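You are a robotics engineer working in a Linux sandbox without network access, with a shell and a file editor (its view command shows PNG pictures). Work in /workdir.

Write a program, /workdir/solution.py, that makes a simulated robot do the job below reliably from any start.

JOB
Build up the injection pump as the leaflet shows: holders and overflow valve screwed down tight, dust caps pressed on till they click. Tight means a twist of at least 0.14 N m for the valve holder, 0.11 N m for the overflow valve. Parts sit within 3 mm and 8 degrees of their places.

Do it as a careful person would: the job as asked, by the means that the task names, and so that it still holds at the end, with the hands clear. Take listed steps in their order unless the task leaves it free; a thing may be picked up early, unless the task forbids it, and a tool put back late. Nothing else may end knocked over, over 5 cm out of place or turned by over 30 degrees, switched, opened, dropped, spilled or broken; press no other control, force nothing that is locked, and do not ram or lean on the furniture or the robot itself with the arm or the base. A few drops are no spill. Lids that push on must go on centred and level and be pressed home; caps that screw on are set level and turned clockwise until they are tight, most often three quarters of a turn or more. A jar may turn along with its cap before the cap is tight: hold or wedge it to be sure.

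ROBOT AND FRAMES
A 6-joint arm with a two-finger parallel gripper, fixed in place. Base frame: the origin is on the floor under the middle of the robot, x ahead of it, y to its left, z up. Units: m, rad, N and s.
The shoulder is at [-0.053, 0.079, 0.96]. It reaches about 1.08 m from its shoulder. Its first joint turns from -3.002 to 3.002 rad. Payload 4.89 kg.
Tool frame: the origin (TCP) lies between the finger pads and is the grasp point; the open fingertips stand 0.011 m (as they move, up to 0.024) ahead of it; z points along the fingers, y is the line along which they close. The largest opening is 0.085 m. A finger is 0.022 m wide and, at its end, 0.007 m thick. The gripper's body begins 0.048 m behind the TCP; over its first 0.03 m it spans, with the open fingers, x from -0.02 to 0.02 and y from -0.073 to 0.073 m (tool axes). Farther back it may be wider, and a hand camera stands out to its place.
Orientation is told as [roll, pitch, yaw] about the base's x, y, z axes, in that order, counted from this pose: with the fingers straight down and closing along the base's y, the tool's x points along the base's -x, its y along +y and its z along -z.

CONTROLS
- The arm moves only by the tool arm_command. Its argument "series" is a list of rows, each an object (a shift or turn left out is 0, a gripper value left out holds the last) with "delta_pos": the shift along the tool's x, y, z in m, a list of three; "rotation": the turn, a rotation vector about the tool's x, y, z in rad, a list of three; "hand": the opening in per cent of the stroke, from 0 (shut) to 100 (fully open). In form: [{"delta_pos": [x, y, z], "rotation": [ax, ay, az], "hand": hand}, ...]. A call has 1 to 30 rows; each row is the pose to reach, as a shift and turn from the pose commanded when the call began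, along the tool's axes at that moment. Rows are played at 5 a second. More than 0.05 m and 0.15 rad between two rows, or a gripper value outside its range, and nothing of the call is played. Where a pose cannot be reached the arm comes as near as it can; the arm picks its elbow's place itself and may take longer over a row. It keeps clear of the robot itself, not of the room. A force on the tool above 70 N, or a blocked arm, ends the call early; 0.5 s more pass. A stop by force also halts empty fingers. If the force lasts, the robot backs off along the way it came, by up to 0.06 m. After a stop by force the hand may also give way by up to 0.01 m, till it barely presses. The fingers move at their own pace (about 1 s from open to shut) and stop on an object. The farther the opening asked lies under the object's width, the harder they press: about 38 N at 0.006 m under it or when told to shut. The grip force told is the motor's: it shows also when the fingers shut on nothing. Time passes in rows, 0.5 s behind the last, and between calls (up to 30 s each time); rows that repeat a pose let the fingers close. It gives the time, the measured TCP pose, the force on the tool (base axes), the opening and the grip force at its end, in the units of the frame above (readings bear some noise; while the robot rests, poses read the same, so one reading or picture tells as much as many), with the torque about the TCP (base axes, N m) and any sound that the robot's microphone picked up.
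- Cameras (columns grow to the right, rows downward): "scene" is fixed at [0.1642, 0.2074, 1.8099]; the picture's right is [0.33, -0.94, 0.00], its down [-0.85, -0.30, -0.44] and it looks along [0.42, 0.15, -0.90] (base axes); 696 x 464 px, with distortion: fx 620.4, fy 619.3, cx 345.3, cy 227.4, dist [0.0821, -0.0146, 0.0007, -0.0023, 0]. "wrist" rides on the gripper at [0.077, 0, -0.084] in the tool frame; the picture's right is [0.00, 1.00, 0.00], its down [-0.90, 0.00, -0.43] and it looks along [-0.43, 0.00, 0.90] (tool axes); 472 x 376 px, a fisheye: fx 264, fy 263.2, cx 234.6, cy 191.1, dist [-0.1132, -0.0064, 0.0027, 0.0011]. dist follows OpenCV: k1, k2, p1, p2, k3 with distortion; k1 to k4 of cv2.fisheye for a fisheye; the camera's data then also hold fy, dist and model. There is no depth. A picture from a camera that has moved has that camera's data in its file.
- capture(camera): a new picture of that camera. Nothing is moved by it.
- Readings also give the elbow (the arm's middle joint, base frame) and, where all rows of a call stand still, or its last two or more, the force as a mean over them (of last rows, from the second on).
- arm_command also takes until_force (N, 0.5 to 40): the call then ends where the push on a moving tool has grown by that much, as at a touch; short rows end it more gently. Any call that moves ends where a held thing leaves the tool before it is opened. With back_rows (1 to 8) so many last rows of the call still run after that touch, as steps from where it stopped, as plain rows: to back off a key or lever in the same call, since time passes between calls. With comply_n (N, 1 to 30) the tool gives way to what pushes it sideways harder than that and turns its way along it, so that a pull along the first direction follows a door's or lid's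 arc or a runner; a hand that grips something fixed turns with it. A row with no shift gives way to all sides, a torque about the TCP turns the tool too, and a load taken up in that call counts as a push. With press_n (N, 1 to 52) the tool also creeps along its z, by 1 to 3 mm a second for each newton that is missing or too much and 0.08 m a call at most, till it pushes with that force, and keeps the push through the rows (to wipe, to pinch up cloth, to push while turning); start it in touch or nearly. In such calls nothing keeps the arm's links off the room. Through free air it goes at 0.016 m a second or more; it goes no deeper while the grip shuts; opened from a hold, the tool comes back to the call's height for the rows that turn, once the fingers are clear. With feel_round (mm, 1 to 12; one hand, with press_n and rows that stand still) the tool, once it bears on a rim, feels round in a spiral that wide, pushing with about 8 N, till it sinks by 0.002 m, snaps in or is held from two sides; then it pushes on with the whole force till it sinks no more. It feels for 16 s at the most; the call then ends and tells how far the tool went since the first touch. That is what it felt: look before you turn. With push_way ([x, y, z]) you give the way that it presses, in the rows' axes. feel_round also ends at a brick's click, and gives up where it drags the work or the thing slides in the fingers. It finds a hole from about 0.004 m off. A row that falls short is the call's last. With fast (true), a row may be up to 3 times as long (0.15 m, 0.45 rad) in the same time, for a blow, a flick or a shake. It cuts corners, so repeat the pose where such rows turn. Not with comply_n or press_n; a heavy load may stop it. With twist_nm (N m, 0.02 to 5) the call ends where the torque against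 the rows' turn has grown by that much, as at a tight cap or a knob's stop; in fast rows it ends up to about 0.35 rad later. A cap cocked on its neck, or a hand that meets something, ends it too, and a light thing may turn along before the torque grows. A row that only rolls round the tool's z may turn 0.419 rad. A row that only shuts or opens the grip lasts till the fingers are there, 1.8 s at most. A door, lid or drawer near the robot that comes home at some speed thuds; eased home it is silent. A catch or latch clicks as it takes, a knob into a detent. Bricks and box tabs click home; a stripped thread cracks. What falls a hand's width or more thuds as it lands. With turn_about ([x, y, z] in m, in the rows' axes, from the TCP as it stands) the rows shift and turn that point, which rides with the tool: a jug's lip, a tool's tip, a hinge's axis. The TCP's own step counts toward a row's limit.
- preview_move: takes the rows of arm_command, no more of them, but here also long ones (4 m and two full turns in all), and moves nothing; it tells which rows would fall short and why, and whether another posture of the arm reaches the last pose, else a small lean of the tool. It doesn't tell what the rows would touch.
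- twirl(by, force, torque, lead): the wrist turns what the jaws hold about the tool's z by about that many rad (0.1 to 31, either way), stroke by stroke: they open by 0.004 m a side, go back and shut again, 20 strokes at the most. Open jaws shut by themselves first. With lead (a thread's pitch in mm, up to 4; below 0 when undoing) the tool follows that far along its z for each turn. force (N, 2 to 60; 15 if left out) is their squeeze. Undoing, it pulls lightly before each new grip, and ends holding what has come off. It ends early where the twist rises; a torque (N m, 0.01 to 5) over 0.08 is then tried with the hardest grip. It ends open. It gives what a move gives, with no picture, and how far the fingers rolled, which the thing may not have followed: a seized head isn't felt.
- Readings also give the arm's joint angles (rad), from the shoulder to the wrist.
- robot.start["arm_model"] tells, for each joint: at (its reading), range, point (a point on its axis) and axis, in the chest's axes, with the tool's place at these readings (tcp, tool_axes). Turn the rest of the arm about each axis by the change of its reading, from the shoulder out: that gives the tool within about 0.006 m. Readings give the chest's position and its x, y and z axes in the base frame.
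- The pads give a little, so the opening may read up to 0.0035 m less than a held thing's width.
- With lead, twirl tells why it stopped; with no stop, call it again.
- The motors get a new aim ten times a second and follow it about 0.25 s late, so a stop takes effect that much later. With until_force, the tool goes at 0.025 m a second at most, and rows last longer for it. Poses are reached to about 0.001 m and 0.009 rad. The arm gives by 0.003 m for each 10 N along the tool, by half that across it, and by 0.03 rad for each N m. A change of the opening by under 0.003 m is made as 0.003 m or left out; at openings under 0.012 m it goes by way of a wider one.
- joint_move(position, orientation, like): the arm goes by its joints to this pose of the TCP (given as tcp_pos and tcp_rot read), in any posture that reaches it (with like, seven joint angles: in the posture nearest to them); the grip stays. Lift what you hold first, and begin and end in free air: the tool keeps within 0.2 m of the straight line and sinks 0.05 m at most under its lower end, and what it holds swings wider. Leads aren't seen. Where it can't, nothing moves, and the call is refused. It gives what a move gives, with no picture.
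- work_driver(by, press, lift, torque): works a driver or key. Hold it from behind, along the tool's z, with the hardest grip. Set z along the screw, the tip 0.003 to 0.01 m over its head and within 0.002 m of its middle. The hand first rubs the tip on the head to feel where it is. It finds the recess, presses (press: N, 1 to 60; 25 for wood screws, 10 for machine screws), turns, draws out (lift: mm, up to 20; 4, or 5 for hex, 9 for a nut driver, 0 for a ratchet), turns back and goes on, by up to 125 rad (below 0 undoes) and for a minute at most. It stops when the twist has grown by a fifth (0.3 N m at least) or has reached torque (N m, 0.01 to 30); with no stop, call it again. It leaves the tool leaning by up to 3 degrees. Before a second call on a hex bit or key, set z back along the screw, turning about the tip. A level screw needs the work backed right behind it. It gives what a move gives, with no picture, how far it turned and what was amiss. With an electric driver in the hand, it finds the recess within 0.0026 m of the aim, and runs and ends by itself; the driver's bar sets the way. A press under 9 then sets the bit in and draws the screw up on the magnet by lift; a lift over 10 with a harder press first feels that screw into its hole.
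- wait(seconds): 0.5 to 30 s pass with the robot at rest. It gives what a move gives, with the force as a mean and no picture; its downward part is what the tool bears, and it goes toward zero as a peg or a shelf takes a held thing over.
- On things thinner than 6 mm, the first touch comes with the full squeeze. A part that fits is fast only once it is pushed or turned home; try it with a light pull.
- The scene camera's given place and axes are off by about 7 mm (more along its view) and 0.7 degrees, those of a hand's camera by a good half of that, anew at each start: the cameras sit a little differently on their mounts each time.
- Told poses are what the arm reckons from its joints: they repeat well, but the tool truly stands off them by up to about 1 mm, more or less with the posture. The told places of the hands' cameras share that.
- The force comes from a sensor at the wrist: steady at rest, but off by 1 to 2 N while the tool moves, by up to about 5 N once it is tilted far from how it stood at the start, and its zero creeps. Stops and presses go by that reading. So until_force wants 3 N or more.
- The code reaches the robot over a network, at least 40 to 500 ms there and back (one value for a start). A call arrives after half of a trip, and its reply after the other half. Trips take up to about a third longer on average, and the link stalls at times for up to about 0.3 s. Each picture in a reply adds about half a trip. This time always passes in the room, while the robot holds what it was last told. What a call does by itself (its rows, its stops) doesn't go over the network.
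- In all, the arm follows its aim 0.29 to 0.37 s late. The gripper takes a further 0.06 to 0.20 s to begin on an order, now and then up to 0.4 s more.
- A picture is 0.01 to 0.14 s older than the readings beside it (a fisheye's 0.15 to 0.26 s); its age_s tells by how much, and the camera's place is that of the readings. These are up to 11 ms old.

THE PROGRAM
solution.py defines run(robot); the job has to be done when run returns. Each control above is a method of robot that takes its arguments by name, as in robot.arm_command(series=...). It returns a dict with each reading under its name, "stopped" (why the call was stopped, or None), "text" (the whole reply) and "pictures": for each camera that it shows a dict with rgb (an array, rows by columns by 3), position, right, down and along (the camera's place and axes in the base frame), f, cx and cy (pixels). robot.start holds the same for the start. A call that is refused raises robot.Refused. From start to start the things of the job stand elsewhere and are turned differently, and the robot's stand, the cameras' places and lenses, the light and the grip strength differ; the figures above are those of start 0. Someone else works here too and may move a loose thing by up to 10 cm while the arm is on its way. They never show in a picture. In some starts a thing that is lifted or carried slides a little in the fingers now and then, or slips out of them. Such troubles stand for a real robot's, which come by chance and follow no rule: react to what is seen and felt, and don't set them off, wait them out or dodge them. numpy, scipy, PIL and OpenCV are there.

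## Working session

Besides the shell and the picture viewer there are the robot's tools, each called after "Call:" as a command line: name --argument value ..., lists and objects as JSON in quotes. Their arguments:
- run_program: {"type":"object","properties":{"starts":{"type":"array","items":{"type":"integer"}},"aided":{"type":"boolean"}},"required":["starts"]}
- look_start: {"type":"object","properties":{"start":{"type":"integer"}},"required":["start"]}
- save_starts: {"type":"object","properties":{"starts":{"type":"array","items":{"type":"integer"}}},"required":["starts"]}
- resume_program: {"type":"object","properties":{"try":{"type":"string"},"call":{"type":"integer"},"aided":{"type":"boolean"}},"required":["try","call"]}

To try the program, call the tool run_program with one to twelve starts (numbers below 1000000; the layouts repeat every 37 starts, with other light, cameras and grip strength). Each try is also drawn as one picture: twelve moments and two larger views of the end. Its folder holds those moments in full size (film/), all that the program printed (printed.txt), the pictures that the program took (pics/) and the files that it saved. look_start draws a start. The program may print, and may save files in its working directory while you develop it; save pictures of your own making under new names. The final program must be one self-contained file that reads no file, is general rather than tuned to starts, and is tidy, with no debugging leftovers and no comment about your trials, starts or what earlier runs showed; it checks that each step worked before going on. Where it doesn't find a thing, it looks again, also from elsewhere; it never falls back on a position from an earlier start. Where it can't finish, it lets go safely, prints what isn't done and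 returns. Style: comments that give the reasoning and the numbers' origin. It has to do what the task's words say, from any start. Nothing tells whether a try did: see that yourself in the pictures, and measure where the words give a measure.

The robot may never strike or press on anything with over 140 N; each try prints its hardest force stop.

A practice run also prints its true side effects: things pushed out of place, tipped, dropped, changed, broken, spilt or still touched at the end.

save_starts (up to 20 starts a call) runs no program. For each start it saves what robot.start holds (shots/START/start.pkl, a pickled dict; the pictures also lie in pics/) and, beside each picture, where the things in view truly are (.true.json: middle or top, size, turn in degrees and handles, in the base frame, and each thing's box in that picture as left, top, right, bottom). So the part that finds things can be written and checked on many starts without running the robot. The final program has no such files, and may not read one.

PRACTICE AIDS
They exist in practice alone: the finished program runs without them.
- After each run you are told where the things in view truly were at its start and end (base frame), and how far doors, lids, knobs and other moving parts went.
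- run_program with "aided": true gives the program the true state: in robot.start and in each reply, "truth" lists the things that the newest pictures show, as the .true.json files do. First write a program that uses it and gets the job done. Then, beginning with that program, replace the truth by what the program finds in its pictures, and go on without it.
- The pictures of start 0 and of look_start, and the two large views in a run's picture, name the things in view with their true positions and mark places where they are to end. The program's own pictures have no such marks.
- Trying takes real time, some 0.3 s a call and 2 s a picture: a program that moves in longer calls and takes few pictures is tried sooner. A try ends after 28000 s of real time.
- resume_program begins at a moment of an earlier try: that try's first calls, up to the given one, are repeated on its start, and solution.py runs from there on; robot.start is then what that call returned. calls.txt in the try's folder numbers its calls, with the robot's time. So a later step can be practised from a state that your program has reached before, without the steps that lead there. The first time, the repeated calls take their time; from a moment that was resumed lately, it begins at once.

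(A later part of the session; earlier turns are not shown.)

```bash
cd /workdir && cat src/s9_job.py
```

```text
# ---------------------------------------------------------------------------------------------
# The job.
# ---------------------------------------------------------------------------------------------

# The leaflet's steps in their order, as (part, port).
STEPS = [*itertools.product(("valve", "spring", "holder"), range(4)), ("overflow", 4),
         *itertools.product(["cap"], range(4))]
NAMES = {"valve": "delivery valve", "spring": "spring", "holder": "valve holder",
         "overflow": "overflow valve", "cap": "dust cap"}
# The height of a part's foot over the pump's top, found by touch: set in, and home.
SEATS = {"valve": (-20, -20), "spring": (-4, -4), "holder": (-3.3, -10.8),
         "overflow": (-3.3, -10.8), "cap": (23.6, 22.4)}
BENEATH = {"spring": "valve", "holder": "spring", "cap": "holder"}
TORQUES = {"holder": 0.22, "overflow": 0.18}     # over half as much again as the job asks for
# Where the bench is looked at, in the pump's frame; a search also takes in its back.
STATIONS = [(-0.42, 0), (-0.42, -0.15), (-0.25, -0.02), (-0.22, -0.16), (-0.07, -0.12),
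            (0.08, -0.12), (0.24, -0.16), (0.27, -0.02), (0.44, -0.16), (0.46, 0)]
BACK_STATIONS = [(0.46, 0.16), (0.26, 0.12), (0.08, 0.07), (-0.08, 0.07), (-0.26, 0.12),
                 (-0.44, 0.16)]
CLOSE, FAR = 0.145, 0.29                         # camera distances for one part and for many


def name_of(kind, index):
    return NAMES[kind] if kind == "overflow" else f"{NAMES[kind]} {index + 1}"


def top_height(kind, home=True):
    """How high over the pump's top the part ends; zero for no part."""
    return (SEATS[kind][home] + PROFILES[kind][-1][1]) * MM if kind else 0.0


def touch_point(lean):
    """Where the shut fingers touch a top: leaning, they do so near their lower edge."""
    return np.array([8 * MM * (lean > 0), 0, fingertip(0)])


class Finder(Mover):
    """Keeps track of the loose parts."""

    def __init__(self, robot):
        super().__init__(robot)
        self.mounted = {}
        self.surveys, self.search_due = 0, False

    def loose_parts(self, kind=None):
        return [part for part in self.bench.parts
                if part not in self.mounted.values() and kind in (None, part.kind)]

    def grid(self, middle, length, width):
        ticks = np.meshgrid(np.arange(-length, length, CELL), np.arange(-width, width, CELL), 0)
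        return (np.stack(ticks, -1)[:, :, 0] @ self.bench.pump.frame[:3, :3].T
                + [*middle[:2], self.bench.height])

    def survey(self, views=()):
        """Look over the whole bench; each further time from other places."""
        bench, pump, views = self.bench, self.bench.pump.frame, list(views)
        first, aside = not self.surveys, heading(np.array(2.4 * self.surveys))
        self.surveys, self.search_due = self.surveys + 1, False
        for station in STATIONS if first else STATIONS + BACK_STATIONS:
            place = moved(pump, [*station, 0] + 0.03 * aside * (not first))
            direction = pump[:3, :3] @ unit([0, -0.2, 1] + 0.25 * aside * (not first))
            with contextlib.suppress(Trouble):
                views.append(self.look_from(place, direction, FAR, ups=(0, 10, 20)))
        grid = self.grid(pump[:3, 3], 0.72, 0.36)
        if bench.top is None:
            bench.wood = wood_colour(views, bench.pump)
        evidence = [Evidence(view, bench) for view in views]
        bench.boards = max(find_boards(evidence, bench, grid), bench.boards, key=len)
        if bench.top is None:
            bench.top, bench.leaflet = find_top_and_leaflet(evidence, bench, grid)
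        del evidence
        self.refresh(views, grid)

    def refresh(self, views, grid):
        """Replace what is known of the parts over the grid by what the views show there."""
        bench = self.bench
        evidence = [Evidence(view, bench) for view in views]
        inside = [part for part in self.loose_parts()
                  if np.linalg.norm(grid[..., :2] - part.middle[:2], axis=-1).min() < CELL]
        unseen = [part for part in inside
                  if all(np.mean(one.worth(part.points()) > 0.08) < 0.8 for one in evidence)]
        bench.parts = [part for part in bench.parts if part not in inside]
        for one, part in itertools.product(evidence, bench.parts):
            one.spend(part)
        found = find_parts(evidence, bench, grid + 14 * MM * UP)
        bench.parts += found + [part for part in unseen
                                if all(new.distance(part.middle) > 5 * MM for new in found)]

    def look_twice(self, place, distance):
        """Two pictures, from above and from 35 degrees aside: between them they give heights."""
        first = self.look_from(place, UP, distance)

        def awkward(back):
            apart = angle_between(back, first.eye - place)
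            return (((angle_between(back, UP) - 35 * DEG) / (10 * DEG)) ** 2
                    + (np.maximum(28 * DEG - apart, 0) / (5 * DEG)) ** 2)

        return [first, self.look(place, distance, awkward)]

    def look_round(self, place):
        """Look for parts as far round a place as one may have been moved or have rolled."""
        place = np.array([*place[:2], self.bench.height])
        # The pump would hide a place beside or under it, so look a little before it.
        while self.bench.pump.distance(place) < 0.02:
            place -= 0.01 * self.bench.pump.frame[:3, 1]
        self.refresh(self.look_twice(place, FAR), self.grid(place, 0.15, 0.15))

    def inspect(self, part):
        """Measure a part in close-ups, and its neighbours with it."""
        views = self.look_twice(part.middle, CLOSE)
        self.refresh(views, self.grid(part.middle, 0.05, 0.05))
        found = min(self.loose_parts(part.kind), default=None,
                    key=lambda other: np.linalg.norm(other.middle - part.middle))
        if found is None or np.linalg.norm(found.middle - part.middle) > 0.025:
            self.look_round(part.middle)
            raise Trouble(f"a {NAMES[part.kind]} is no longer where it was")
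        if found.kind == "cap" and self.is_open_at_top(found, views):
            self.bench.parts.remove(found)
            found = turned_over(found)
            self.bench.parts.append(found)
        return found

    def is_open_at_top(self, cap, views):
        """The open end of a cap is dark inside."""
        ends = [cap, turned_over(cap)]
        for end in ends:
            if hollowness(end, views) is None and abs(end.axis[2]) < 0.5:
                with contextlib.suppress(Trouble):
                    views.append(self.look_from(cap.middle, unit(end.axis + 0.8 * UP), CLOSE))
        top, foot = (hollowness(end, views) for end in ends)
        LOG('hollow', top, foot, cap.axis)
        # Half way between a closed end, at 0, and an open one that the light falls into, at 0.6.
        limit = 0.3
        return (limit if top is None else top) > (limit if foot is None else foot)


class Handler(Finder):
    """Takes loose parts and puts them down."""

    def __init__(self, robot):
        super().__init__(robot)
        self.grip = None
        self.failures = []               # tool poses at which taking a part went wrong
        self.lost_at = None              # about where a part has slipped out of the fingers

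    def choose(self, kind):
        """The handiest loose part of a kind; upright and near ones first, stubborn ones last."""
        def effort(part):
            tries = sum(np.linalg.norm(tool[:3, 3] - part.middle) < 0.035 for tool in self.failures)
            return (0.7 * tries + (part.axis[2] < 0.999)
                    + np.linalg.norm(part.middle - self.arm.tool[:3, 3]))

        for _ in range(3):
            if not self.loose_parts(kind):
                self.survey()
        if not self.loose_parts(kind):
            raise GiveUp(f"no {NAMES[kind]} is to be found")
        return min(self.loose_parts(kind), key=effort)

    def fetch(self, kind, lean):
        """Take a part; tells whether it is now held ready for mounting, or was only set out."""
        part = self.inspect(self.choose(kind))
        grip = choose_grip(self.bench, part, self.failures, lean)
        if grip is None:
            # Make room by taking a neighbour away.
            self.failures.append(pose(part.middle))
            others = [other for other in self.loose_parts()
                      if other is not part and other.distance(part.points()).min() < 0.025]
            if others:
                neighbour = self.inspect(others[len(self.failures) % len(others)])
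                grip = choose_grip(self.bench, neighbour, self.failures, 0)
        if grip is None:
            raise Trouble(f"there is no room to take a {NAMES[kind]}")
        LOG('grip', grip.part.kind, '%.1f' % grip.cost, grip.mounts or grip.up, grip.tool[:3, 2], '%.1f %.1f' % (grip.width / MM, grip.opening / MM), grip.way_out)
        self.failures.append(grip.tool)
        self.travel(shifted(grip.tool, 0.05 * grip.way_out), grip.opening)
        if has_moved(grip.part, Evidence(self.shoot(), self.bench)):
            raise Trouble(f"the {NAMES[grip.part.kind]} has moved")
        self.take(grip)
        self.failures.pop()
        if grip.mounts and grip.part.kind == kind:
            return True
        self.put_down()
        return False

    def take(self, grip):
        """From above the part: close in, grip and lift."""
        self.grip = grip
        self.creep(grip.tool, force=5.0)
        if gap_between(self.arm.tool, grip.tool)[0] > 2.5 * MM:
            self.arm.go(shifted(self.arm.tool, 0.04 * grip.way_out))
            raise Trouble(f"the fingers did not get down to the {NAMES[grip.part.kind]}")
        # The pads centre the part between them; along them it stays where it is.
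        short = (grip.tool[:3, 3] - self.arm.tool[:3, 3]) @ self.arm.tool[:3, :3] * [1, 0, 1]
        self.arm.set_fingers(grip.narrowest - 6 * MM)
        # A narrower opening means that only an edge is pinched, a wider one that something
        # else is between the pads.
        if not grip.narrowest - 1.5 * MM < self.arm.opening < grip.width + 4.5 * MM:
            self.arm.set_fingers(grip.opening)
            self.arm.go(shifted(self.arm.tool, 0.04 * grip.way_out))
            raise Trouble(f"the fingers did not close on the {NAMES[grip.part.kind]}")
        self.load = Part(grip.part.kind, shifted(grip.held.frame, short))
        self.bench.parts = [part for part in self.bench.parts if part is not grip.part]
        self.arm.go(shifted(self.arm.tool, 0.05 * grip.way_out), 0.02)
        self.check_load()

    def holding(self):
        """Empty fingers would have closed to the 6 mm less that they were told."""
        return self.arm.opening > self.grip.narrowest - 4 * MM

    def check_load(self):
        INHAND(self)
        if not self.holding():
            raise Trouble(f"the {NAMES[self.load.kind]} slipped out of the fingers")

    def let_go(self):
        self.arm.set_fingers(self.arm.opening + 10 * MM)
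        part, self.load = Part(self.load.kind, self.arm.tool @ self.load.frame), None
        return part

    def resting_place(self):
        """Where the carried part can be put down, if need be where it lay; and the way out."""
        tools = resting_places(self.bench, self.load, self.grip.up, self.arm.opening + 10 * MM,
                               self.arm.tool)
        for tool in itertools.islice(tools, 0, 30, 3):
            if self.route(shifted(tool, 0.04 * UP)):
                return tool, UP
        self.failures.append(self.grip.tool)
        return self.grip.tool, self.grip.way_out

    def put_down(self):
        """Set the carried part on the bench.

        If it touches down too early, something unknown is there, and the spot counts as taken
        till it is looked at. If it does so on another spot too, the part has slid in the fingers.
        """
        for _ in range(2):
            tool, way_out = self.resting_place()
            self.travel(shifted(tool, 0.04 * way_out))
            self.check_load()
            self.creep(shifted(tool, -4 * MM * UP), slowly=12 * MM)
            LOG('put down at %.1f' % ((self.arm.tool[2, 3] - tool[2, 3]) * 1000))
            self.check_load()
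            if self.arm.tool[2, 3] < tool[2, 3] + 9 * MM:
                break
            spot = [*moved(tool, self.load.middle)[:2], self.bench.height]
            self.bench.parts.append(Part(self.load.kind, pose(spot)))
        self.bench.parts.append(squared(self.let_go(), self.bench))
        self.arm.go(self.raised(shifted(self.arm.tool, 0.05 * way_out), 0), 0.02)

    def back_off(self):
        """After a trouble: note a loss, and get the hand clear."""
        if self.load is not None and not self.holding():
            # The fingers take a while to close on nothing, so the part left some 80 mm earlier.
            back = self.grip.tool[:3, 3] - self.arm.tool[:3, 3]
            self.lost_at = self.arm.tool[:3, 3] + unit(back) * min(0.08, np.linalg.norm(back))
            self.load = None
        if self.arm.tool[2, 3] < self.bench.height + PUMP_TOP + 0.09:
            with contextlib.suppress(Trouble):
                self.rise(0.05)

    def recover(self):
        """Empty the hand, and find again what has slipped out of it."""
        if self.load is not None:
            self.put_down()
        if self.lost_at is not None:
            place, self.lost_at = self.lost_at, None
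            known = len(self.loose_parts(self.grip.part.kind))
            self.look_round(place)
            self.search_due |= len(self.loose_parts(self.grip.part.kind)) <= known
        if self.search_due:
            self.survey()


class Fitter(Handler):
    """Mounts the parts on the pump."""

    def outward(self, index):
        """Axes whose x points from the robot to a port."""
        return turn(np.arctan2(*(self.bench.port(index) - self.kinematics.base)[1::-1]) * UP)

    def lean_at(self, index, height=0.08, point=touch_point, elbow=0.25):
        """How far the hand must lean outwards to bring a point so high over a port.

        Upright, it reaches about 0.89 m; each degree adds 4.6 mm. The fingertips do not work
        higher than 0.08 m over the pump.
        """
        for lean in np.arange(0, 25, 0.5) * DEG:
            axes = self.outward(index) @ leaning(lean)
            tool = pose(self.bench.port(index) + height * UP - axes @ point(lean), axes)
            if self.kinematics.joints(tool)[2] > elbow:
                return lean
        raise GiveUp("the pump is out of reach")

    def over_port(self, index, height, point):
        """The tool pose that has a point of the tool's frame so high over a port."""
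        axes = self.outward(index) @ leaning(self.lean_at(index))
        return pose(self.bench.port(index) + height * UP - axes @ point, axes)

    def push(self, force, rows, **options):
        """Press straight down for so many rows."""
        down = (-UP @ self.arm.tool[:3, :3]).tolist()
        self.arm.play([self.arm.tool] * rows, press_n=force, push_way=down, **options)

    def height_of(self, point, index):
        return moved(self.arm.tool, point)[2] - self.bench.port(index)[2]

    def insert(self, index):
        """Lower the carried part into or onto a port till it rests on its seat."""
        kind, foot = self.load.kind, self.load.frame[:3, 3]
        seat, rim = SEATS[kind][0] * MM, top_height(BENEATH.get(kind))
        above = self.over_port(index, rim + 5 * MM, foot)
        # A part that slips should fall a short way, and on the bare bench. So it is carried low,
        # and it comes over the pump only at the end, from the front.
        front = shifted(above, -0.09 * self.bench.pump.frame[:3, 1])
        front[2, 3] = self.bench.height + LOW
        if self.room_at(front) > 15 * MM:
            self.travel(front)
        self.travel(shifted(above, 0.02 * UP))
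        self.check_load()
        if not self.creep(above, slowly=3 * MM):
            self.arm.settle(above)
            self.creep(self.over_port(index, seat - 1.5 * MM, foot), slowly=0.05, force=7.0)
        # A thread has to be at its start. Other parts are 9 mm or more too high on a rim, and
        # from less they drop home. If the part bears on a rim, the hand feels round for the way in.
        for spiral in (0, 3, 6):
            if spiral:
                self.push(8, 5, feel_round=spiral)
            LOG('insert', kind, index, spiral, 'short of seat %.1f' % ((self.height_of(foot, index) - seat) * 1000))
            self.check_load()
            if self.height_of(foot, index) < seat + (1.5 if kind in TORQUES else 6) * MM:
                return
        raise Trouble(f"the {NAMES[kind]} did not go in")

    def feel_top(self, kind, index):
        """Touch what stands in a port with the shut fingers; gives its height over the pump."""
        tip, rim = touch_point(self.lean_at(index)), top_height(BENEATH.get(kind))
        above = self.over_port(index, rim + PROFILES[kind][-1][1] * MM + 5 * MM, tip)
        if self.arm.tool[2, 3] < above[2, 3]:
            self.rise(above[2, 3] - self.arm.tool[2, 3])
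        self.travel(above)
        self.arm.set_fingers(0)
        # Go slowly from just above where the part is hoped to be.
        for low in (top_height(kind) - 3 * MM, -2 * MM):
            if self.creep(self.over_port(index, low, tip), slowly=8 * MM):
                break
        LOG('top', kind, index, '%.1f want %.1f' % (self.height_of(tip, index) * 1000, top_height(kind) * 1000))
        return self.height_of(tip, index)

    def straddle(self, kind, index):
        """Bring the open fingers down round the hexagon of a part that stands in its port."""
        opening = widest_section(kind)[2] / 0.866 + 8 * MM
        tip = fingertip(opening) * UP
        self.rise(0.03)
        self.travel(self.over_port(index, top_height(kind, home=False) + 8 * MM, tip), opening)
        if self.creep(self.over_port(index, 12 * MM, tip), slowly=0):
            raise Trouble(f"the fingers do not get round the {NAMES[kind]}")

    def screw(self, index, turns, torque):
        """Twirl the part between the fingers by each of the angles; gives what stopped that."""
        def tilt(angle):
            pads = pose(moved(self.arm.tool, 0.018 * UP))
            swing = pose(rotation=turn(-angle * self.outward(index)[:, 1]))
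            if angle:
                self.arm.go(pads @ swing @ inverse(pads) @ self.arm.tool)

        # The hand rolls about its own axis, so at a far port it stands as upright as it can.
        spare = self.lean_at(index) - self.lean_at(index, 0.036, lambda _: np.zeros(3), 0.19)
        if spare and self.load is not None:
            self.let_go()
        self.load = stopped = None
        tilt(-spare)
        for by in turns:
            # Both threads advance about 2 mm a turn.
            stopped = stopped or self.arm.order(self.robot.twirl, by=by, force=15, torque=torque,
                                                lead=2 * np.sign(by))
        if turns[0] < 0:
            self.arm.set_fingers(self.arm.opening + 8 * MM)      # undoing may end in a hold
        tilt(spare)
        LOG('twirl', stopped, 'lean %.1f - %.1f' % (self.lean_at(index) / DEG, spare / DEG))
        return stopped

    def tighten(self, kind, index):
        """Screw the part down; tells whether the wrist felt the torque."""
        if self.load is None:
            self.straddle(kind, index)
        # The threads are some 22 rad long, more than one call does. Beyond 28 rad the
        # fingertips, which follow the thread, would come down on the pump.
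        return "torque asked for" in str(self.screw(index, (19, 9), TORQUES[kind]))

    def press_cap(self):
        """With the shut fingers on the cap, press ever harder till it clicks.

        No push fit takes more than 45 N, so after the last press the cap is on in any case.
        """
        for force in (12, 22, 32, 42, 52):
            if not self.arm.clicked:
                self.push(force, 8)
                LOG('press', force, self.arm.clicked)
        return True

    def take_out(self, kind, index, top):
        """Take a part that sits wrongly in a port back to the bench."""
        if kind in TORQUES:
            self.straddle(kind, index)
            self.screw(index, [-19], 2 * TORQUES[kind])
            top = self.feel_top(kind, index)
        self.rise(0.02)
        width, heights = MOUNTING_GRIPS[kind]
        foot = top - PROFILES[kind][-1][1] * MM
        height = max(foot + heights[0] * MM, 2 * MM) + corner_drop(self.lean_at(index))
        tool = self.over_port(index, height, fingertip(width * MM) * UP)
        part = Part(kind, pose(self.bench.port(index) + foot * UP))
        grip = Grip(part, tool, width * MM, (width + 14) * MM, None)
        self.travel(pose([*tool[:2, 3], self.arm.tool[2, 3]], tool[:3, :3]), grip.opening)
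        self.take(grip)
        self.put_down()

    def mount(self, kind, index):
        """Do one step of the leaflet. What comes next is told by the height felt at the port."""
        empty, home = top_height(BENEATH.get(kind)), top_height(kind)
        set_in = top_height(kind, home=False)
        bare, fastened, troubles = True, False, []
        for _ in range(36):
            try:
                self.recover()
                if bare:
                    if not self.fetch(kind, self.lean_at(index)):
                        continue
                    bare = fastened = self.arm.clicked = False
                    self.insert(index)
                    if kind in TORQUES:
                        fastened = self.tighten(kind, index)
                    else:
                        self.let_go()
                top = self.feel_top(kind, index)
                fast = fastened or set_in == home or (kind == "cap" and self.arm.clicked)
                bare = top < empty + 2 * MM
                if fast and abs(top - home) < 1.8 * MM:
                    part = Part(kind, pose(self.bench.port(index) + SEATS[kind][1] * MM * UP))
                    self.mounted[kind, index] = part
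                    self.bench.parts.append(part)
                    return self.rise(0.03)
                if bare:
                    self.rise(0.03)
                elif not fast and top < set_in + 2 * MM:
                    fastened = self.press_cap() if kind == "cap" else self.tighten(kind, index)
                else:
                    fastened = self.arm.clicked = False
                    self.take_out(kind, index, top)
            except Trouble as trouble:
                if str(trouble) not in troubles:
                    print(f"{name_of(kind, index)}: {trouble}")
                LOG('TROUBLE', trouble)
                troubles.append(str(trouble))
                # When much goes wrong, what is known of the bench may be out of date.
                self.search_due |= len(troubles) % 4 == 0
                self.back_off()
        raise GiveUp(f"too many attempts went wrong with the {name_of(kind, index)}")

    def get_ready(self):
        for _ in range(3):
            try:
                return self.survey(self.measure_pump())
            except Trouble as trouble:
                print(trouble)
                self.back_off()
        raise GiveUp("the pump could not be measured")

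    def retire(self):
        """Put down what is still in the hand, and end high over the bench."""
        for _ in range(3):
            try:
                if self.load is not None:
                    self.put_down()
                return self.travel(self.raised(self.arm.tool, self.bench.height + 0.3), NARROW)
            except Trouble:
                self.back_off()


def run(robot):
    fitter = Fitter(robot)
    try:
        fitter.get_ready()
        for kind, index in STEPS:
            fitter.mount(kind, index)
    except GiveUp as reason:
        print(f"Stopping: {reason}.")
    finally:
        fitter.retire()
        left = [name_of(*step) for step in STEPS if step not in fitter.mounted]
        print(f"Not done: {', '.join(left)}." if left else "The pump is built up.")
```

```bash
cd /workdir && cat src/s0_head.py src/s1_geometry.py src/s2_arm.py src/s3_things.py
```

```text
"""Build up the injection pump: valves, springs, holders, overflow valve, dust caps."""

import contextlib
import functools
import itertools

import cv2
import numpy as np
from scipy.ndimage import map_coordinates, maximum_filter
from scipy.optimize import least_squares
from scipy.spatial import ConvexHull
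from scipy.spatial.transform import Rotation

MM = 0.001
DEG = np.pi / 180
EX, EY, UP = np.eye(3)


class Trouble(Exception):
    """A step did not work out; whoever catches it looks again and tries anew."""


class GiveUp(Exception):
    """The job cannot be finished."""
# ---------------------------------------------------------------------------------------------
# Geometry. Poses are 4 x 4 matrices, lengths metres; tables of dimensions are in millimetres.
# ---------------------------------------------------------------------------------------------

def unit(v):
    v = np.asarray(v, float)
    return v / (np.linalg.norm(v, axis=-1, keepdims=True) + 1e-12)


def turn(vector):
    return Rotation.from_rotvec(vector).as_matrix()


def turn_of(matrix):
    return Rotation.from_matrix(matrix).as_rotvec()


def pose(position=(0, 0, 0), rotation=np.eye(3)):
    position, rotation = np.asarray(position, float), np.asarray(rotation, float)
    out = np.zeros(np.broadcast_shapes(position.shape[:-1], rotation.shape[:-2]) + (4, 4))
    out[..., :3, :3], out[..., :3, 3], out[..., 3, 3] = rotation, position, 1
    return out


def inverse(frame):
    back = np.swapaxes(frame[..., :3, :3], -1, -2)
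    return pose(-(back @ frame[..., :3, 3:])[..., 0], back)


def moved(frame, points):
    return np.asarray(points, float) @ frame[:3, :3].T + frame[:3, 3]


def shifted(frame, shift):
    return pose(frame[..., :3, 3] + shift, frame[..., :3, :3])


def heading(angle):
    return np.stack([np.cos(angle), np.sin(angle), np.zeros_like(angle)], -1)


def angle_between(a, b):
    return np.arccos(np.clip(np.sum(unit(a) * unit(b), -1), -1, 1))


def gap_between(a, b):
    """Distance and angle between two poses."""
    return (np.linalg.norm(a[:3, 3] - b[:3, 3]),
            np.linalg.norm(turn_of(a[:3, :3].T @ b[:3, :3])))


def line(start, end, step=0.04, step_turn=0.13):
    """Poses along the straight way from start (left out) to end."""
    distance, angle = gap_between(start, end)
    count = max(1, int(np.ceil(max(distance / step, angle / step_turn))))
    share = np.arange(1, count + 1)[:, None] / count
    swing = turn_of(start[:3, :3].T @ end[:3, :3])
    return pose(start[:3, 3] + share * (end[:3, 3] - start[:3, 3]),
                start[:3, :3] @ turn(share * swing))


def climb(score, start, steps, halvings=4):
    """Go uphill from start, one number at a time, in ever shorter steps."""
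    best = np.array(start, float)
    top = score(best)
    for size in 0.5 ** np.arange(halvings + 1):
        for _ in range(12):
            before = top
            for step in np.diag(steps)[np.flatnonzero(steps)] * size:
                for trial in (best + step, best - step):
                    value = score(trial)
                    if value > top:
                        best, top = trial, value
                        break
            if top == before:
                break
    return best, top


def box_points(x0, x1, y0, y1, z0, z1, step):
    """Points on the faces of a box that is given in millimetres."""
    ticks = [np.linspace(a, b, int(np.ceil((b - a) / step)) + 1)
             for a, b in ((x0, x1), (y0, y1), (z0, z1))]
    grid = np.stack(np.meshgrid(*ticks), -1).reshape(-1, 3)
    outer = np.isclose(grid, [x0, y0, z0]) | np.isclose(grid, [x1, y1, z1])
    return grid[outer.any(1)] * MM


class Solid:
    """Boxes (x0, x1, y0, y1, z0, z1) and rods along z (z0, z1, width, sides) at a pose.

    A rod with 6 sides is a hexagon whose width is across its flats, one of which faces x.
    """

    def __init__(self, frame, boxes=(), rods=()):
        self.frame = frame
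        self.boxes = np.reshape(boxes, (-1, 3, 2)) * MM
        self.rods = [(z0 * MM, z1 * MM, width * MM / 2, sides) for z0, z1, width, sides in rods]
        around = [[(-1.16 * r, 1.16 * r)] * 2 + [(z0, z1)] for z0, z1, r, _ in self.rods]
        every = np.array([*self.boxes, *around])
        self.low, self.high = every[..., 0].min(0), every[..., 1].max(0)

    def near(self, points, margin):
        """Which of the points lie within the margin of the box round the whole solid."""
        local = (points - self.frame[:3, 3]) @ self.frame[:3, :3]
        return np.all((local > self.low - margin) & (local < self.high + margin), -1)

    def distance(self, points):
        """How far each point is from the solid; below zero inside it."""
        local = (points - self.frame[:3, 3]) @ self.frame[:3, :3]
        x, y, z = np.moveaxis(local, -1, 0)
        excesses = [[np.maximum(low - c, c - high) for c, (low, high) in zip((x, y, z), box)]
                    for box in self.boxes]
        for z0, z1, radius, sides in self.rods:
            out = np.maximum(abs(x), abs(x) / 2 + abs(y) * 0.866) if sides else np.hypot(x, y)
            excesses.append([out - radius, np.maximum(z0 - z, z - z1)])
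        best = np.full(x.shape, np.inf)
        for excess in map(np.array, excesses):
            outside = np.sqrt((np.maximum(excess, 0) ** 2).sum(0))
            best = np.minimum(best, outside + np.minimum(excess.max(0), 0))
        return best

    def reach(self, eye, rays, skin=0.0):
        """How far each ray runs from the eye till it meets one of the boxes; inf if never."""
        start = moved(inverse(self.frame), eye)
        pace = 1 / (np.moveaxis(rays @ self.frame[:3, :3], -1, 0) + 1e-12).astype(np.float32)
        best = np.full(rays.shape[:-1], np.inf, np.float32)
        for box in self.boxes + [-skin, skin] - start[:, None]:
            slabs = [(p * np.float32(low), p * np.float32(high)) for p, (low, high) in zip(pace, box)]
            enter = np.maximum.reduce([np.minimum(*slab) for slab in slabs])
            leave = np.minimum.reduce([np.maximum(*slab) for slab in slabs])
            best = np.where((enter < leave) & (leave > 0), np.minimum(best, enter), best)
        return best
# ---------------------------------------------------------------------------------------------
# The robot: its shape, its reach and its moves.
# ---------------------------------------------------------------------------------------------

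STROKE = 0.085
TOOL_DOWN = np.diag([-1.0, 1.0, -1.0])          # the tool's axes at roll, pitch and yaw zero
# The hand camera as the robot reports it: 25.5 degrees towards the fingers.
CAMERA_MOUNT = pose([0.0777, -0.0006, -0.0853],
                    turn(-25.5 * DEG * EY) @ turn(90 * DEG * UP))


def leaning(lean):
    """The tool's axes when it leans by this much towards x, about the line on which it closes."""
    return turn(-lean * EY) @ TOOL_DOWN


def fingertip(opening):
    """How far the fingertips stand ahead of the TCP: they swing on links of 57 mm."""
    return -0.0325 + np.sqrt(0.057 ** 2 - (opening / 2 - 0.006) ** 2)


def finger_boxes(opening):
    """One finger in the tool frame (mm), as measured in the hand camera's pictures."""
    tip, face = fingertip(opening) / MM, opening / 2 / MM
    return [(-11, 11, face, face + 7, tip - 10, tip),
            (-11, 11, face, face + 12.5, tip - 42, tip - 10),
            (-19.5, 19.5, face, face + 16, -60, tip - 42),
            (-14, 14, face + 16, face + 33, -60, tip - 44)]


@functools.cache
def hand_points(opening):
    """Points on the fingertips, and on the rest of the hand with its camera (tool frame)."""
    tip, shank, knuckle, link = finger_boxes(opening)
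    wide = max(65, link[3])
    along = np.linspace(0, 1, 6)[:, None] * MM
    lever = [np.array([x, link[3], link[5]]) * (MM - along) + np.array([x, wide, -63]) * along
             for x in (-14, 0, 14)]
    tips = np.vstack([box_points(*tip, 2.8), box_points(*shank, 4.5)])
    side = np.vstack([box_points(*knuckle, 8), box_points(*link, 9), *lever])
    ring = heading(np.arange(16) * np.pi / 8) * 0.041
    body = [box_points(-14, 14, -wide, wide, -95, -63, 14),
            box_points(-20, 20, -25, 25, -63, -48, 14),
            *[ring + z * UP for z in np.arange(-0.2, -0.075, 0.02)],
            box_points(-62, -36, -22, 22, -135, -88, 14),              # the cable box
            box_points(40, 80, -6, 6, -134, -116, 12),                 # the camera's stalk
            moved(CAMERA_MOUNT, box_points(-16, 16, -16, 16, -36, 0, 9))]
    mirror = np.array([1, -1, 1])
    return np.vstack([tips, tips * mirror]), np.vstack([side, side * mirror, *body])


def hand_solid(tool, opening):
    """What of the hand can stand in its own camera's view."""
    one = finger_boxes(opening) + [(-20, 20, 0, 76, -95, fingertip(opening) / MM - 58)]
    other = [(x0, x1, -y1, -y0, z0, z1) for x0, x1, y0, y1, z0, z1 in one]
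    return Solid(tool, one + other)


class Kinematics:
    """Closed-form kinematics of the six-joint arm, elbow up, from the robot's own model."""

    def __init__(self, start):
        model = start["arm_model"]
        points = np.array(model["point"]) + start["chest position"]
        side, last = np.array(model["axis"])[[1, 6]]
        wrist = points[6] + last * ((points[5] - points[6]) @ last)

        def length(a, b):
            return np.linalg.norm(a - b - side * ((a - b) @ side))

        self.base = np.array([*points[0, :2], points[1, 2]])
        self.offset = (wrist - self.base) @ side
        self.upper, self.fore = length(points[3], points[1]), length(points[4], points[3])
        self.knuckle = length(wrist, points[4])
        self.tool = np.linalg.norm(np.array(model["tcp"]) + start["chest position"] - wrist)
        # Keep off the joints' ends and off the wrist's dead point. The elbow is neither
        # stretched nor bent so far that the wrist comes against the robot's own column.
        self.limits = np.array(model["range"])[[0, 1, 3, 4, 5, 6]] + [0.08, -0.08]
        self.limits[2], self.limits[4] = (0.18, 2.6), (0.35, np.pi - 0.35)

    def joints(self, tools):
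        """Joint angles for tool poses; NaN where a pose is out of reach."""
        z, y = tools[..., :3, 2], tools[..., :3, 1]
        wrist = tools[..., :3, 3] - self.tool * z - self.base
        with np.errstate(invalid="ignore"):
            q1 = (np.arctan2(wrist[..., 1], wrist[..., 0])
                  - np.arcsin(self.offset / np.hypot(wrist[..., 0], wrist[..., 1])))
            out, side = heading(q1), heading(q1 + np.pi / 2)
            link = unit(np.cross(z, side))
            end = wrist - self.knuckle * link
            reach, height = np.sum(end * out, -1), end[..., 2]
            q3 = np.arccos((reach ** 2 + height ** 2 - self.upper ** 2 - self.fore ** 2)
                           / (2 * self.upper * self.fore))
            q2 = np.arctan2(reach, height) - np.arctan2(self.fore * np.sin(q3),
                                                        self.upper + self.fore * np.cos(q3))
            q4 = q2 + q3 + np.pi / 2 - np.arctan2(np.sum(link * out, -1), link[..., 2])
            q6 = np.arctan2(np.sum(np.cross(side, y) * z, -1), np.sum(side * y, -1))
            return np.stack([q1, q2, q3, q4, angle_between(z, side), q6], -1)

    def allowed(self, joints, slack=0.0):
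        low, high = self.limits.T
        return np.all((joints > low - slack) & (joints < high + slack), -1)

    def links(self, joints):
        """The elbow, the forearm's end, the wrist's centre and the tool pose."""
        q1, q2, q3, q4, q5, q6 = np.moveaxis(joints[..., None], -2, 0)
        out, side = heading(q1[..., 0]), heading(q1[..., 0] + np.pi / 2)

        def towards(angle):
            return np.sin(angle) * out + np.cos(angle) * UP

        elbow = self.base + self.upper * towards(q2)
        end = elbow + self.fore * towards(q2 + q3)
        link = towards(q2 + q3 - q4 + np.pi / 2)
        wrist = end + self.offset * side + self.knuckle * link
        z = np.cos(q5) * side + np.sin(q5) * np.cross(side, link)
        y = np.cos(q6) * np.cross(link, z) + np.sin(q6) * link
        return elbow, end, wrist, pose(wrist + self.tool * z,
                                       np.stack([np.cross(y, z), y, z], -1))

    def balls(self, joints):
        """Centres of balls of 60 mm radius that cover the forearm and the wrist joints."""
        elbow, end, wrist, _ = self.links(joints)
        corner = end + self.offset * heading(joints[0] + np.pi / 2)
        return np.vstack([np.linspace(elbow, end, 8), np.linspace(end, corner, 3)[1:],
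                          np.linspace(corner, wrist, 3)[1:]])


class Arm:
    """Plays paths on the robot and keeps its last readings."""

    def __init__(self, robot):
        self.robot = robot
        self.kinematics = Kinematics(robot.start)
        self.clicked = False
        self.note(robot.start)

    def note(self, reply):
        self.clicked |= any(sound in str(reply.get("heard")) for sound in ("snap", "click"))
        self.tool = pose(reply["tcp_pos"],
                         Rotation.from_euler("xyz", reply["tcp_rot"]).as_matrix() @ TOOL_DOWN)
        self.opening = reply["opening"]

    def order(self, control, **arguments):
        """Call a control that moves the robot; returns why it was stopped, or None."""
        try:
            reply = control(**arguments)
        except self.robot.Refused as refusal:
            raise Trouble(f"a move was refused: {refusal}") from None
        self.note(reply)
        return reply["stopped"]

    def play(self, path, opening=None, **options):
        """Go through the poses; returns why the move was stopped, or None.

        Rows count from the measured pose, so a short move also takes out what the last one
        fell short by.
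        """
        path = list(path)
        while path:
            steps = inverse(self.tool) @ np.array(path[:30])
            swings = turn_of(steps[:, :3, :3])
            # A rotation vector flips at half a turn, so one call stays well under that.
            count = max(1, int(np.cumprod(np.linalg.norm(swings, axis=1) < 2.8).sum()))
            rows = [{"delta_pos": step[:3, 3].tolist(), "rotation": swing.tolist()}
                    for step, swing in zip(steps[:count], swings)]
            if opening is not None:
                rows[0]["hand"] = float(np.clip(100 * opening / STROKE, 0, 100))
            stopped = self.order(self.robot.arm_command, series=rows, **options)
            if stopped:
                return stopped
            path = path[count:]
            if path:
                path = list(line(self.tool, path[0])) + path[1:]
        return None

    def go(self, goal, step=0.04, **options):
        return self.play(line(self.tool, goal, step), **options)

    def settle(self, goal, within=0.35 * MM, tries=3):
        """Correct the pose till the reading agrees with the goal. The joints stick and then
        jump by some tenths of a millimetre, so only a share of a small error is asked for."""
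        for _ in range(tries):
            error = goal[:3, 3] - self.tool[:3, 3]
            distance, angle = gap_between(self.tool, goal)
            if np.hypot(*error[:2]) < within and abs(error[2]) < 0.5 * MM and angle < 0.012:
                break
            aim = goal if angle > 0.006 else pose(goal[:3, 3], self.tool[:3, :3])
            self.go(shifted(aim, -0.25 * error) if distance < MM else aim)

    def set_fingers(self, opening):
        self.play([self.tool], opening=opening)

    def picture(self):
        return self.robot.capture(camera="wrist")["pictures"]["wrist"]
# ---------------------------------------------------------------------------------------------
# The things of the job, measured in calibrated close-ups.
# ---------------------------------------------------------------------------------------------

# The pump's frame lies on the bench under the middle of the four big ports: x points to the
# drive shaft, y to the back.
PUMP_TOP = 118 * MM
PORT_X = np.array([-72, -24, 24, 72, 122]) * MM
PORT_RADIUS = np.array([11.1, 11.1, 11.1, 11.1, 8.1]) * MM
FOOT_PLATE = (-110, 137, -61, 61, 0, 8)
PUMP_BRASS = [(-160, -128, -64, -44, 22, 82),        # the governor's lever, and the four bolts
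              *[(x - 7, x + 7, y - 7, y + 7, 8, 13) for x in (-102, 127) for y in (-49, 49)]]
PUMP_STEEL = [(-100, 145, -26, 26, 78, 118),         # head with the ports
              (-88, 92, -34, -26, 75, 101),          # side cover
              (-100, 141, -37, 37, 8, 78),           # cam housing
              (-162, -98, -44, 44, 12, 112),         # governor
              (141, 153, -42, 42, 24, 72),           # round flange, as a cross of two boxes
              (141, 153, -30, 30, 6, 90),
              (153, 197, -11, 11, 37, 59)]           # drive shaft
PUMP_BOXES = [FOOT_PLATE, *PUMP_BRASS, *PUMP_STEEL]

# The two blue boards: the plate, then its rings and pegs.
BOARDS = [[(-105, 105, -65, 65, 0, 10),
           *[(x - 11, x + 11, -46, -24, 10, 16) for x in (-75, -25, 25, 75)],
           *[(x - 3, x + 3, 32, 38, 10, 18) for x in (-75, -25, 25, 75)]],
          [(-130, 130, -65, 65, 0, 10),
           *[(x - 13, x + 13, 22, 48, 10, 16) for x in (-100, -50, 0, 50, 100)]]]

# The leaflet is an A3 sheet on a stand. The box takes in the stand, and 20 mm to either side,
# since the pump may hide a corner of the sheet.
LEAFLET_WIDTH, LEAFLET_LEAN = 420, 26 * DEG
LEAFLET_BOX = (-230, 230, -2, 150, 0, 297)

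# The parts from foot to top: (from, to, width, sides, surface). End faces have no length.
PROFILES = {
    "holder": [(0, 0, 15, 0, "black"), (0, 11, 20, 0, "brass"), (11, 29, 24, 6, "brass"),
               (29, 34, 19, 0, "brass"), (34, 46, 11, 0, "steel")],
    "cap": [(0, 17, 17, 0, "red")],
    "spring": [(0, 21, 10.5, 0, "green")],
    "overflow": [(0, 10, 13.5, 0, "black"), (10, 11.5, 19.5, 0, "mirror"),
                 (11.5, 33, 19, 6, "black"), (33, 38, 11, 0, "steel")],
    "valve": [(0, 16, 14.8, 0, "mirror"), (16, 16, 14.8, 0, "steel"), (16, 30, 6.6, 0, "black")],
}


@functools.cache
def rims_of(kind):
    """Points on both rims of each section of a part, in the part's frame."""
    rims = []
    for z0, z1, width, sides, _ in PROFILES[kind]:
        ring = (heading((np.arange(18) // 3 + 0.5) * np.pi / 3) / 0.866 if sides
                else heading(np.arange(18) * np.pi / 9))
        rims.append([ring * width / 2 + z * UP for z in (z0, z1)])
    return np.reshape(rims, (-1, 36, 3)) * MM


class Part(Solid):
    """A loose part. Its frame lies in the middle of its foot, with z towards its top."""

    def __init__(self, kind, frame):
        super().__init__(frame, rods=[section[:4] for section in PROFILES[kind]])
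        self.kind, self.length = kind, PROFILES[kind][-1][1] * MM
        self.axis, self.middle = frame[:3, 2], moved(frame, self.length / 2 * UP)
        self.score = self.likeness = 0.0

    def points(self):
        return moved(self.frame, rims_of(self.kind).reshape(-1, 3))


class Bench:
    """What is known to stand on the bench, and how far the robot keeps from it."""

    def __init__(self, kinematics):
        self.kinematics = kinematics
        self.height = 0.74               # a usual bench; measured once the pump is found
        self.top = None
        self.wood = None
        self.pump = None
        self.leaflet = None
        self.boards = []
        self.parts = []

    def port(self, index):
        return moved(self.pump.frame, [PORT_X[index], 0, PUMP_TOP])

    def fixtures(self):
        return [s for s in (self.pump, self.leaflet, *self.boards) if s is not None]

    def levels_near(self, place, radius):
        """The heights of the tops that a part near this place may rest on."""
        if place[2] > self.height + PUMP_TOP:
            return [self.height + PUMP_TOP]
        tops = [Solid(solid.frame, solid.boxes[:1] / MM) for solid in (self.pump, *self.boards)]
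        return [self.height, *{self.height + top.boxes[0, 2, 1] for top in tops
                               if top.distance(place) < radius}]

    def likelihood(self, part):
        """A part neither floats nor sinks into things, and it is seldom tilted."""
        points = np.vstack([part.points(), np.linspace(*part.points().reshape(-1, 2, 18, 3)
                                                       .swapaxes(0, 1), 4)[1:3].reshape(-1, 3)])
        prop = min(solid.distance(points).min() for solid in (self.pump, *self.boards))
        gap = min(prop, points[:, 2].min() - self.height)
        upright = abs(part.axis[2])
        tilted = 0.001 < upright < 0.99999 or 0.001 < abs(part.frame[2, 1]) * (upright < 0.5)
        return (1 - min(0.3, max(0, abs(gap) - 2.5 * MM) / 0.02)) * (
            1 if not tilted else 0.96 if prop < 4 * MM else 0.85)

    def room(self, points, skip=None, most=0.03):
        """The least distance of each set of points from anything but the skipped part."""
        least = np.minimum(most, points[..., 2] - self.height)
        low, high = (pick(points.reshape(-1, 3), 0) for pick in (np.min, np.max))
        for thing in self.fixtures() + self.parts:
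            if thing is not skip and thing.near((low + high) / 2,
                                                most + np.linalg.norm(high - low) / 2):
                near = thing.near(points, most)
                least[near] = np.minimum(least[near], thing.distance(points[near]))
        return least.min(-1)

    def body_room(self, tool, opening, forearm=0.06):
        """Room round the robot without its fingertips; below zero for a pose out of reach.

        The forearm is some 40 mm thick from its axis; only in passing may the hand come that near.
        """
        joints = self.kinematics.joints(tool)
        if not self.kinematics.allowed(joints, slack=0.05):
            return -1.0
        body = moved(tool, hand_points(round(opening, 3))[1])
        balls = self.kinematics.balls(joints)
        own = np.linalg.norm(body[::5, None] - balls[:8], axis=-1).min() - forearm
        return min(self.room(body), self.room(balls, most=0.09) - 0.06, own)

    def hand_room(self, tool, opening, load, **options):
        """Room round the whole robot with what it carries."""
        tips = hand_points(round(opening, 3))[0]
        if load is not None:
            tips = np.vstack([tips, load.points()])
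        return min(self.room(moved(tool, tips)), self.body_room(tool, opening, **options))
```

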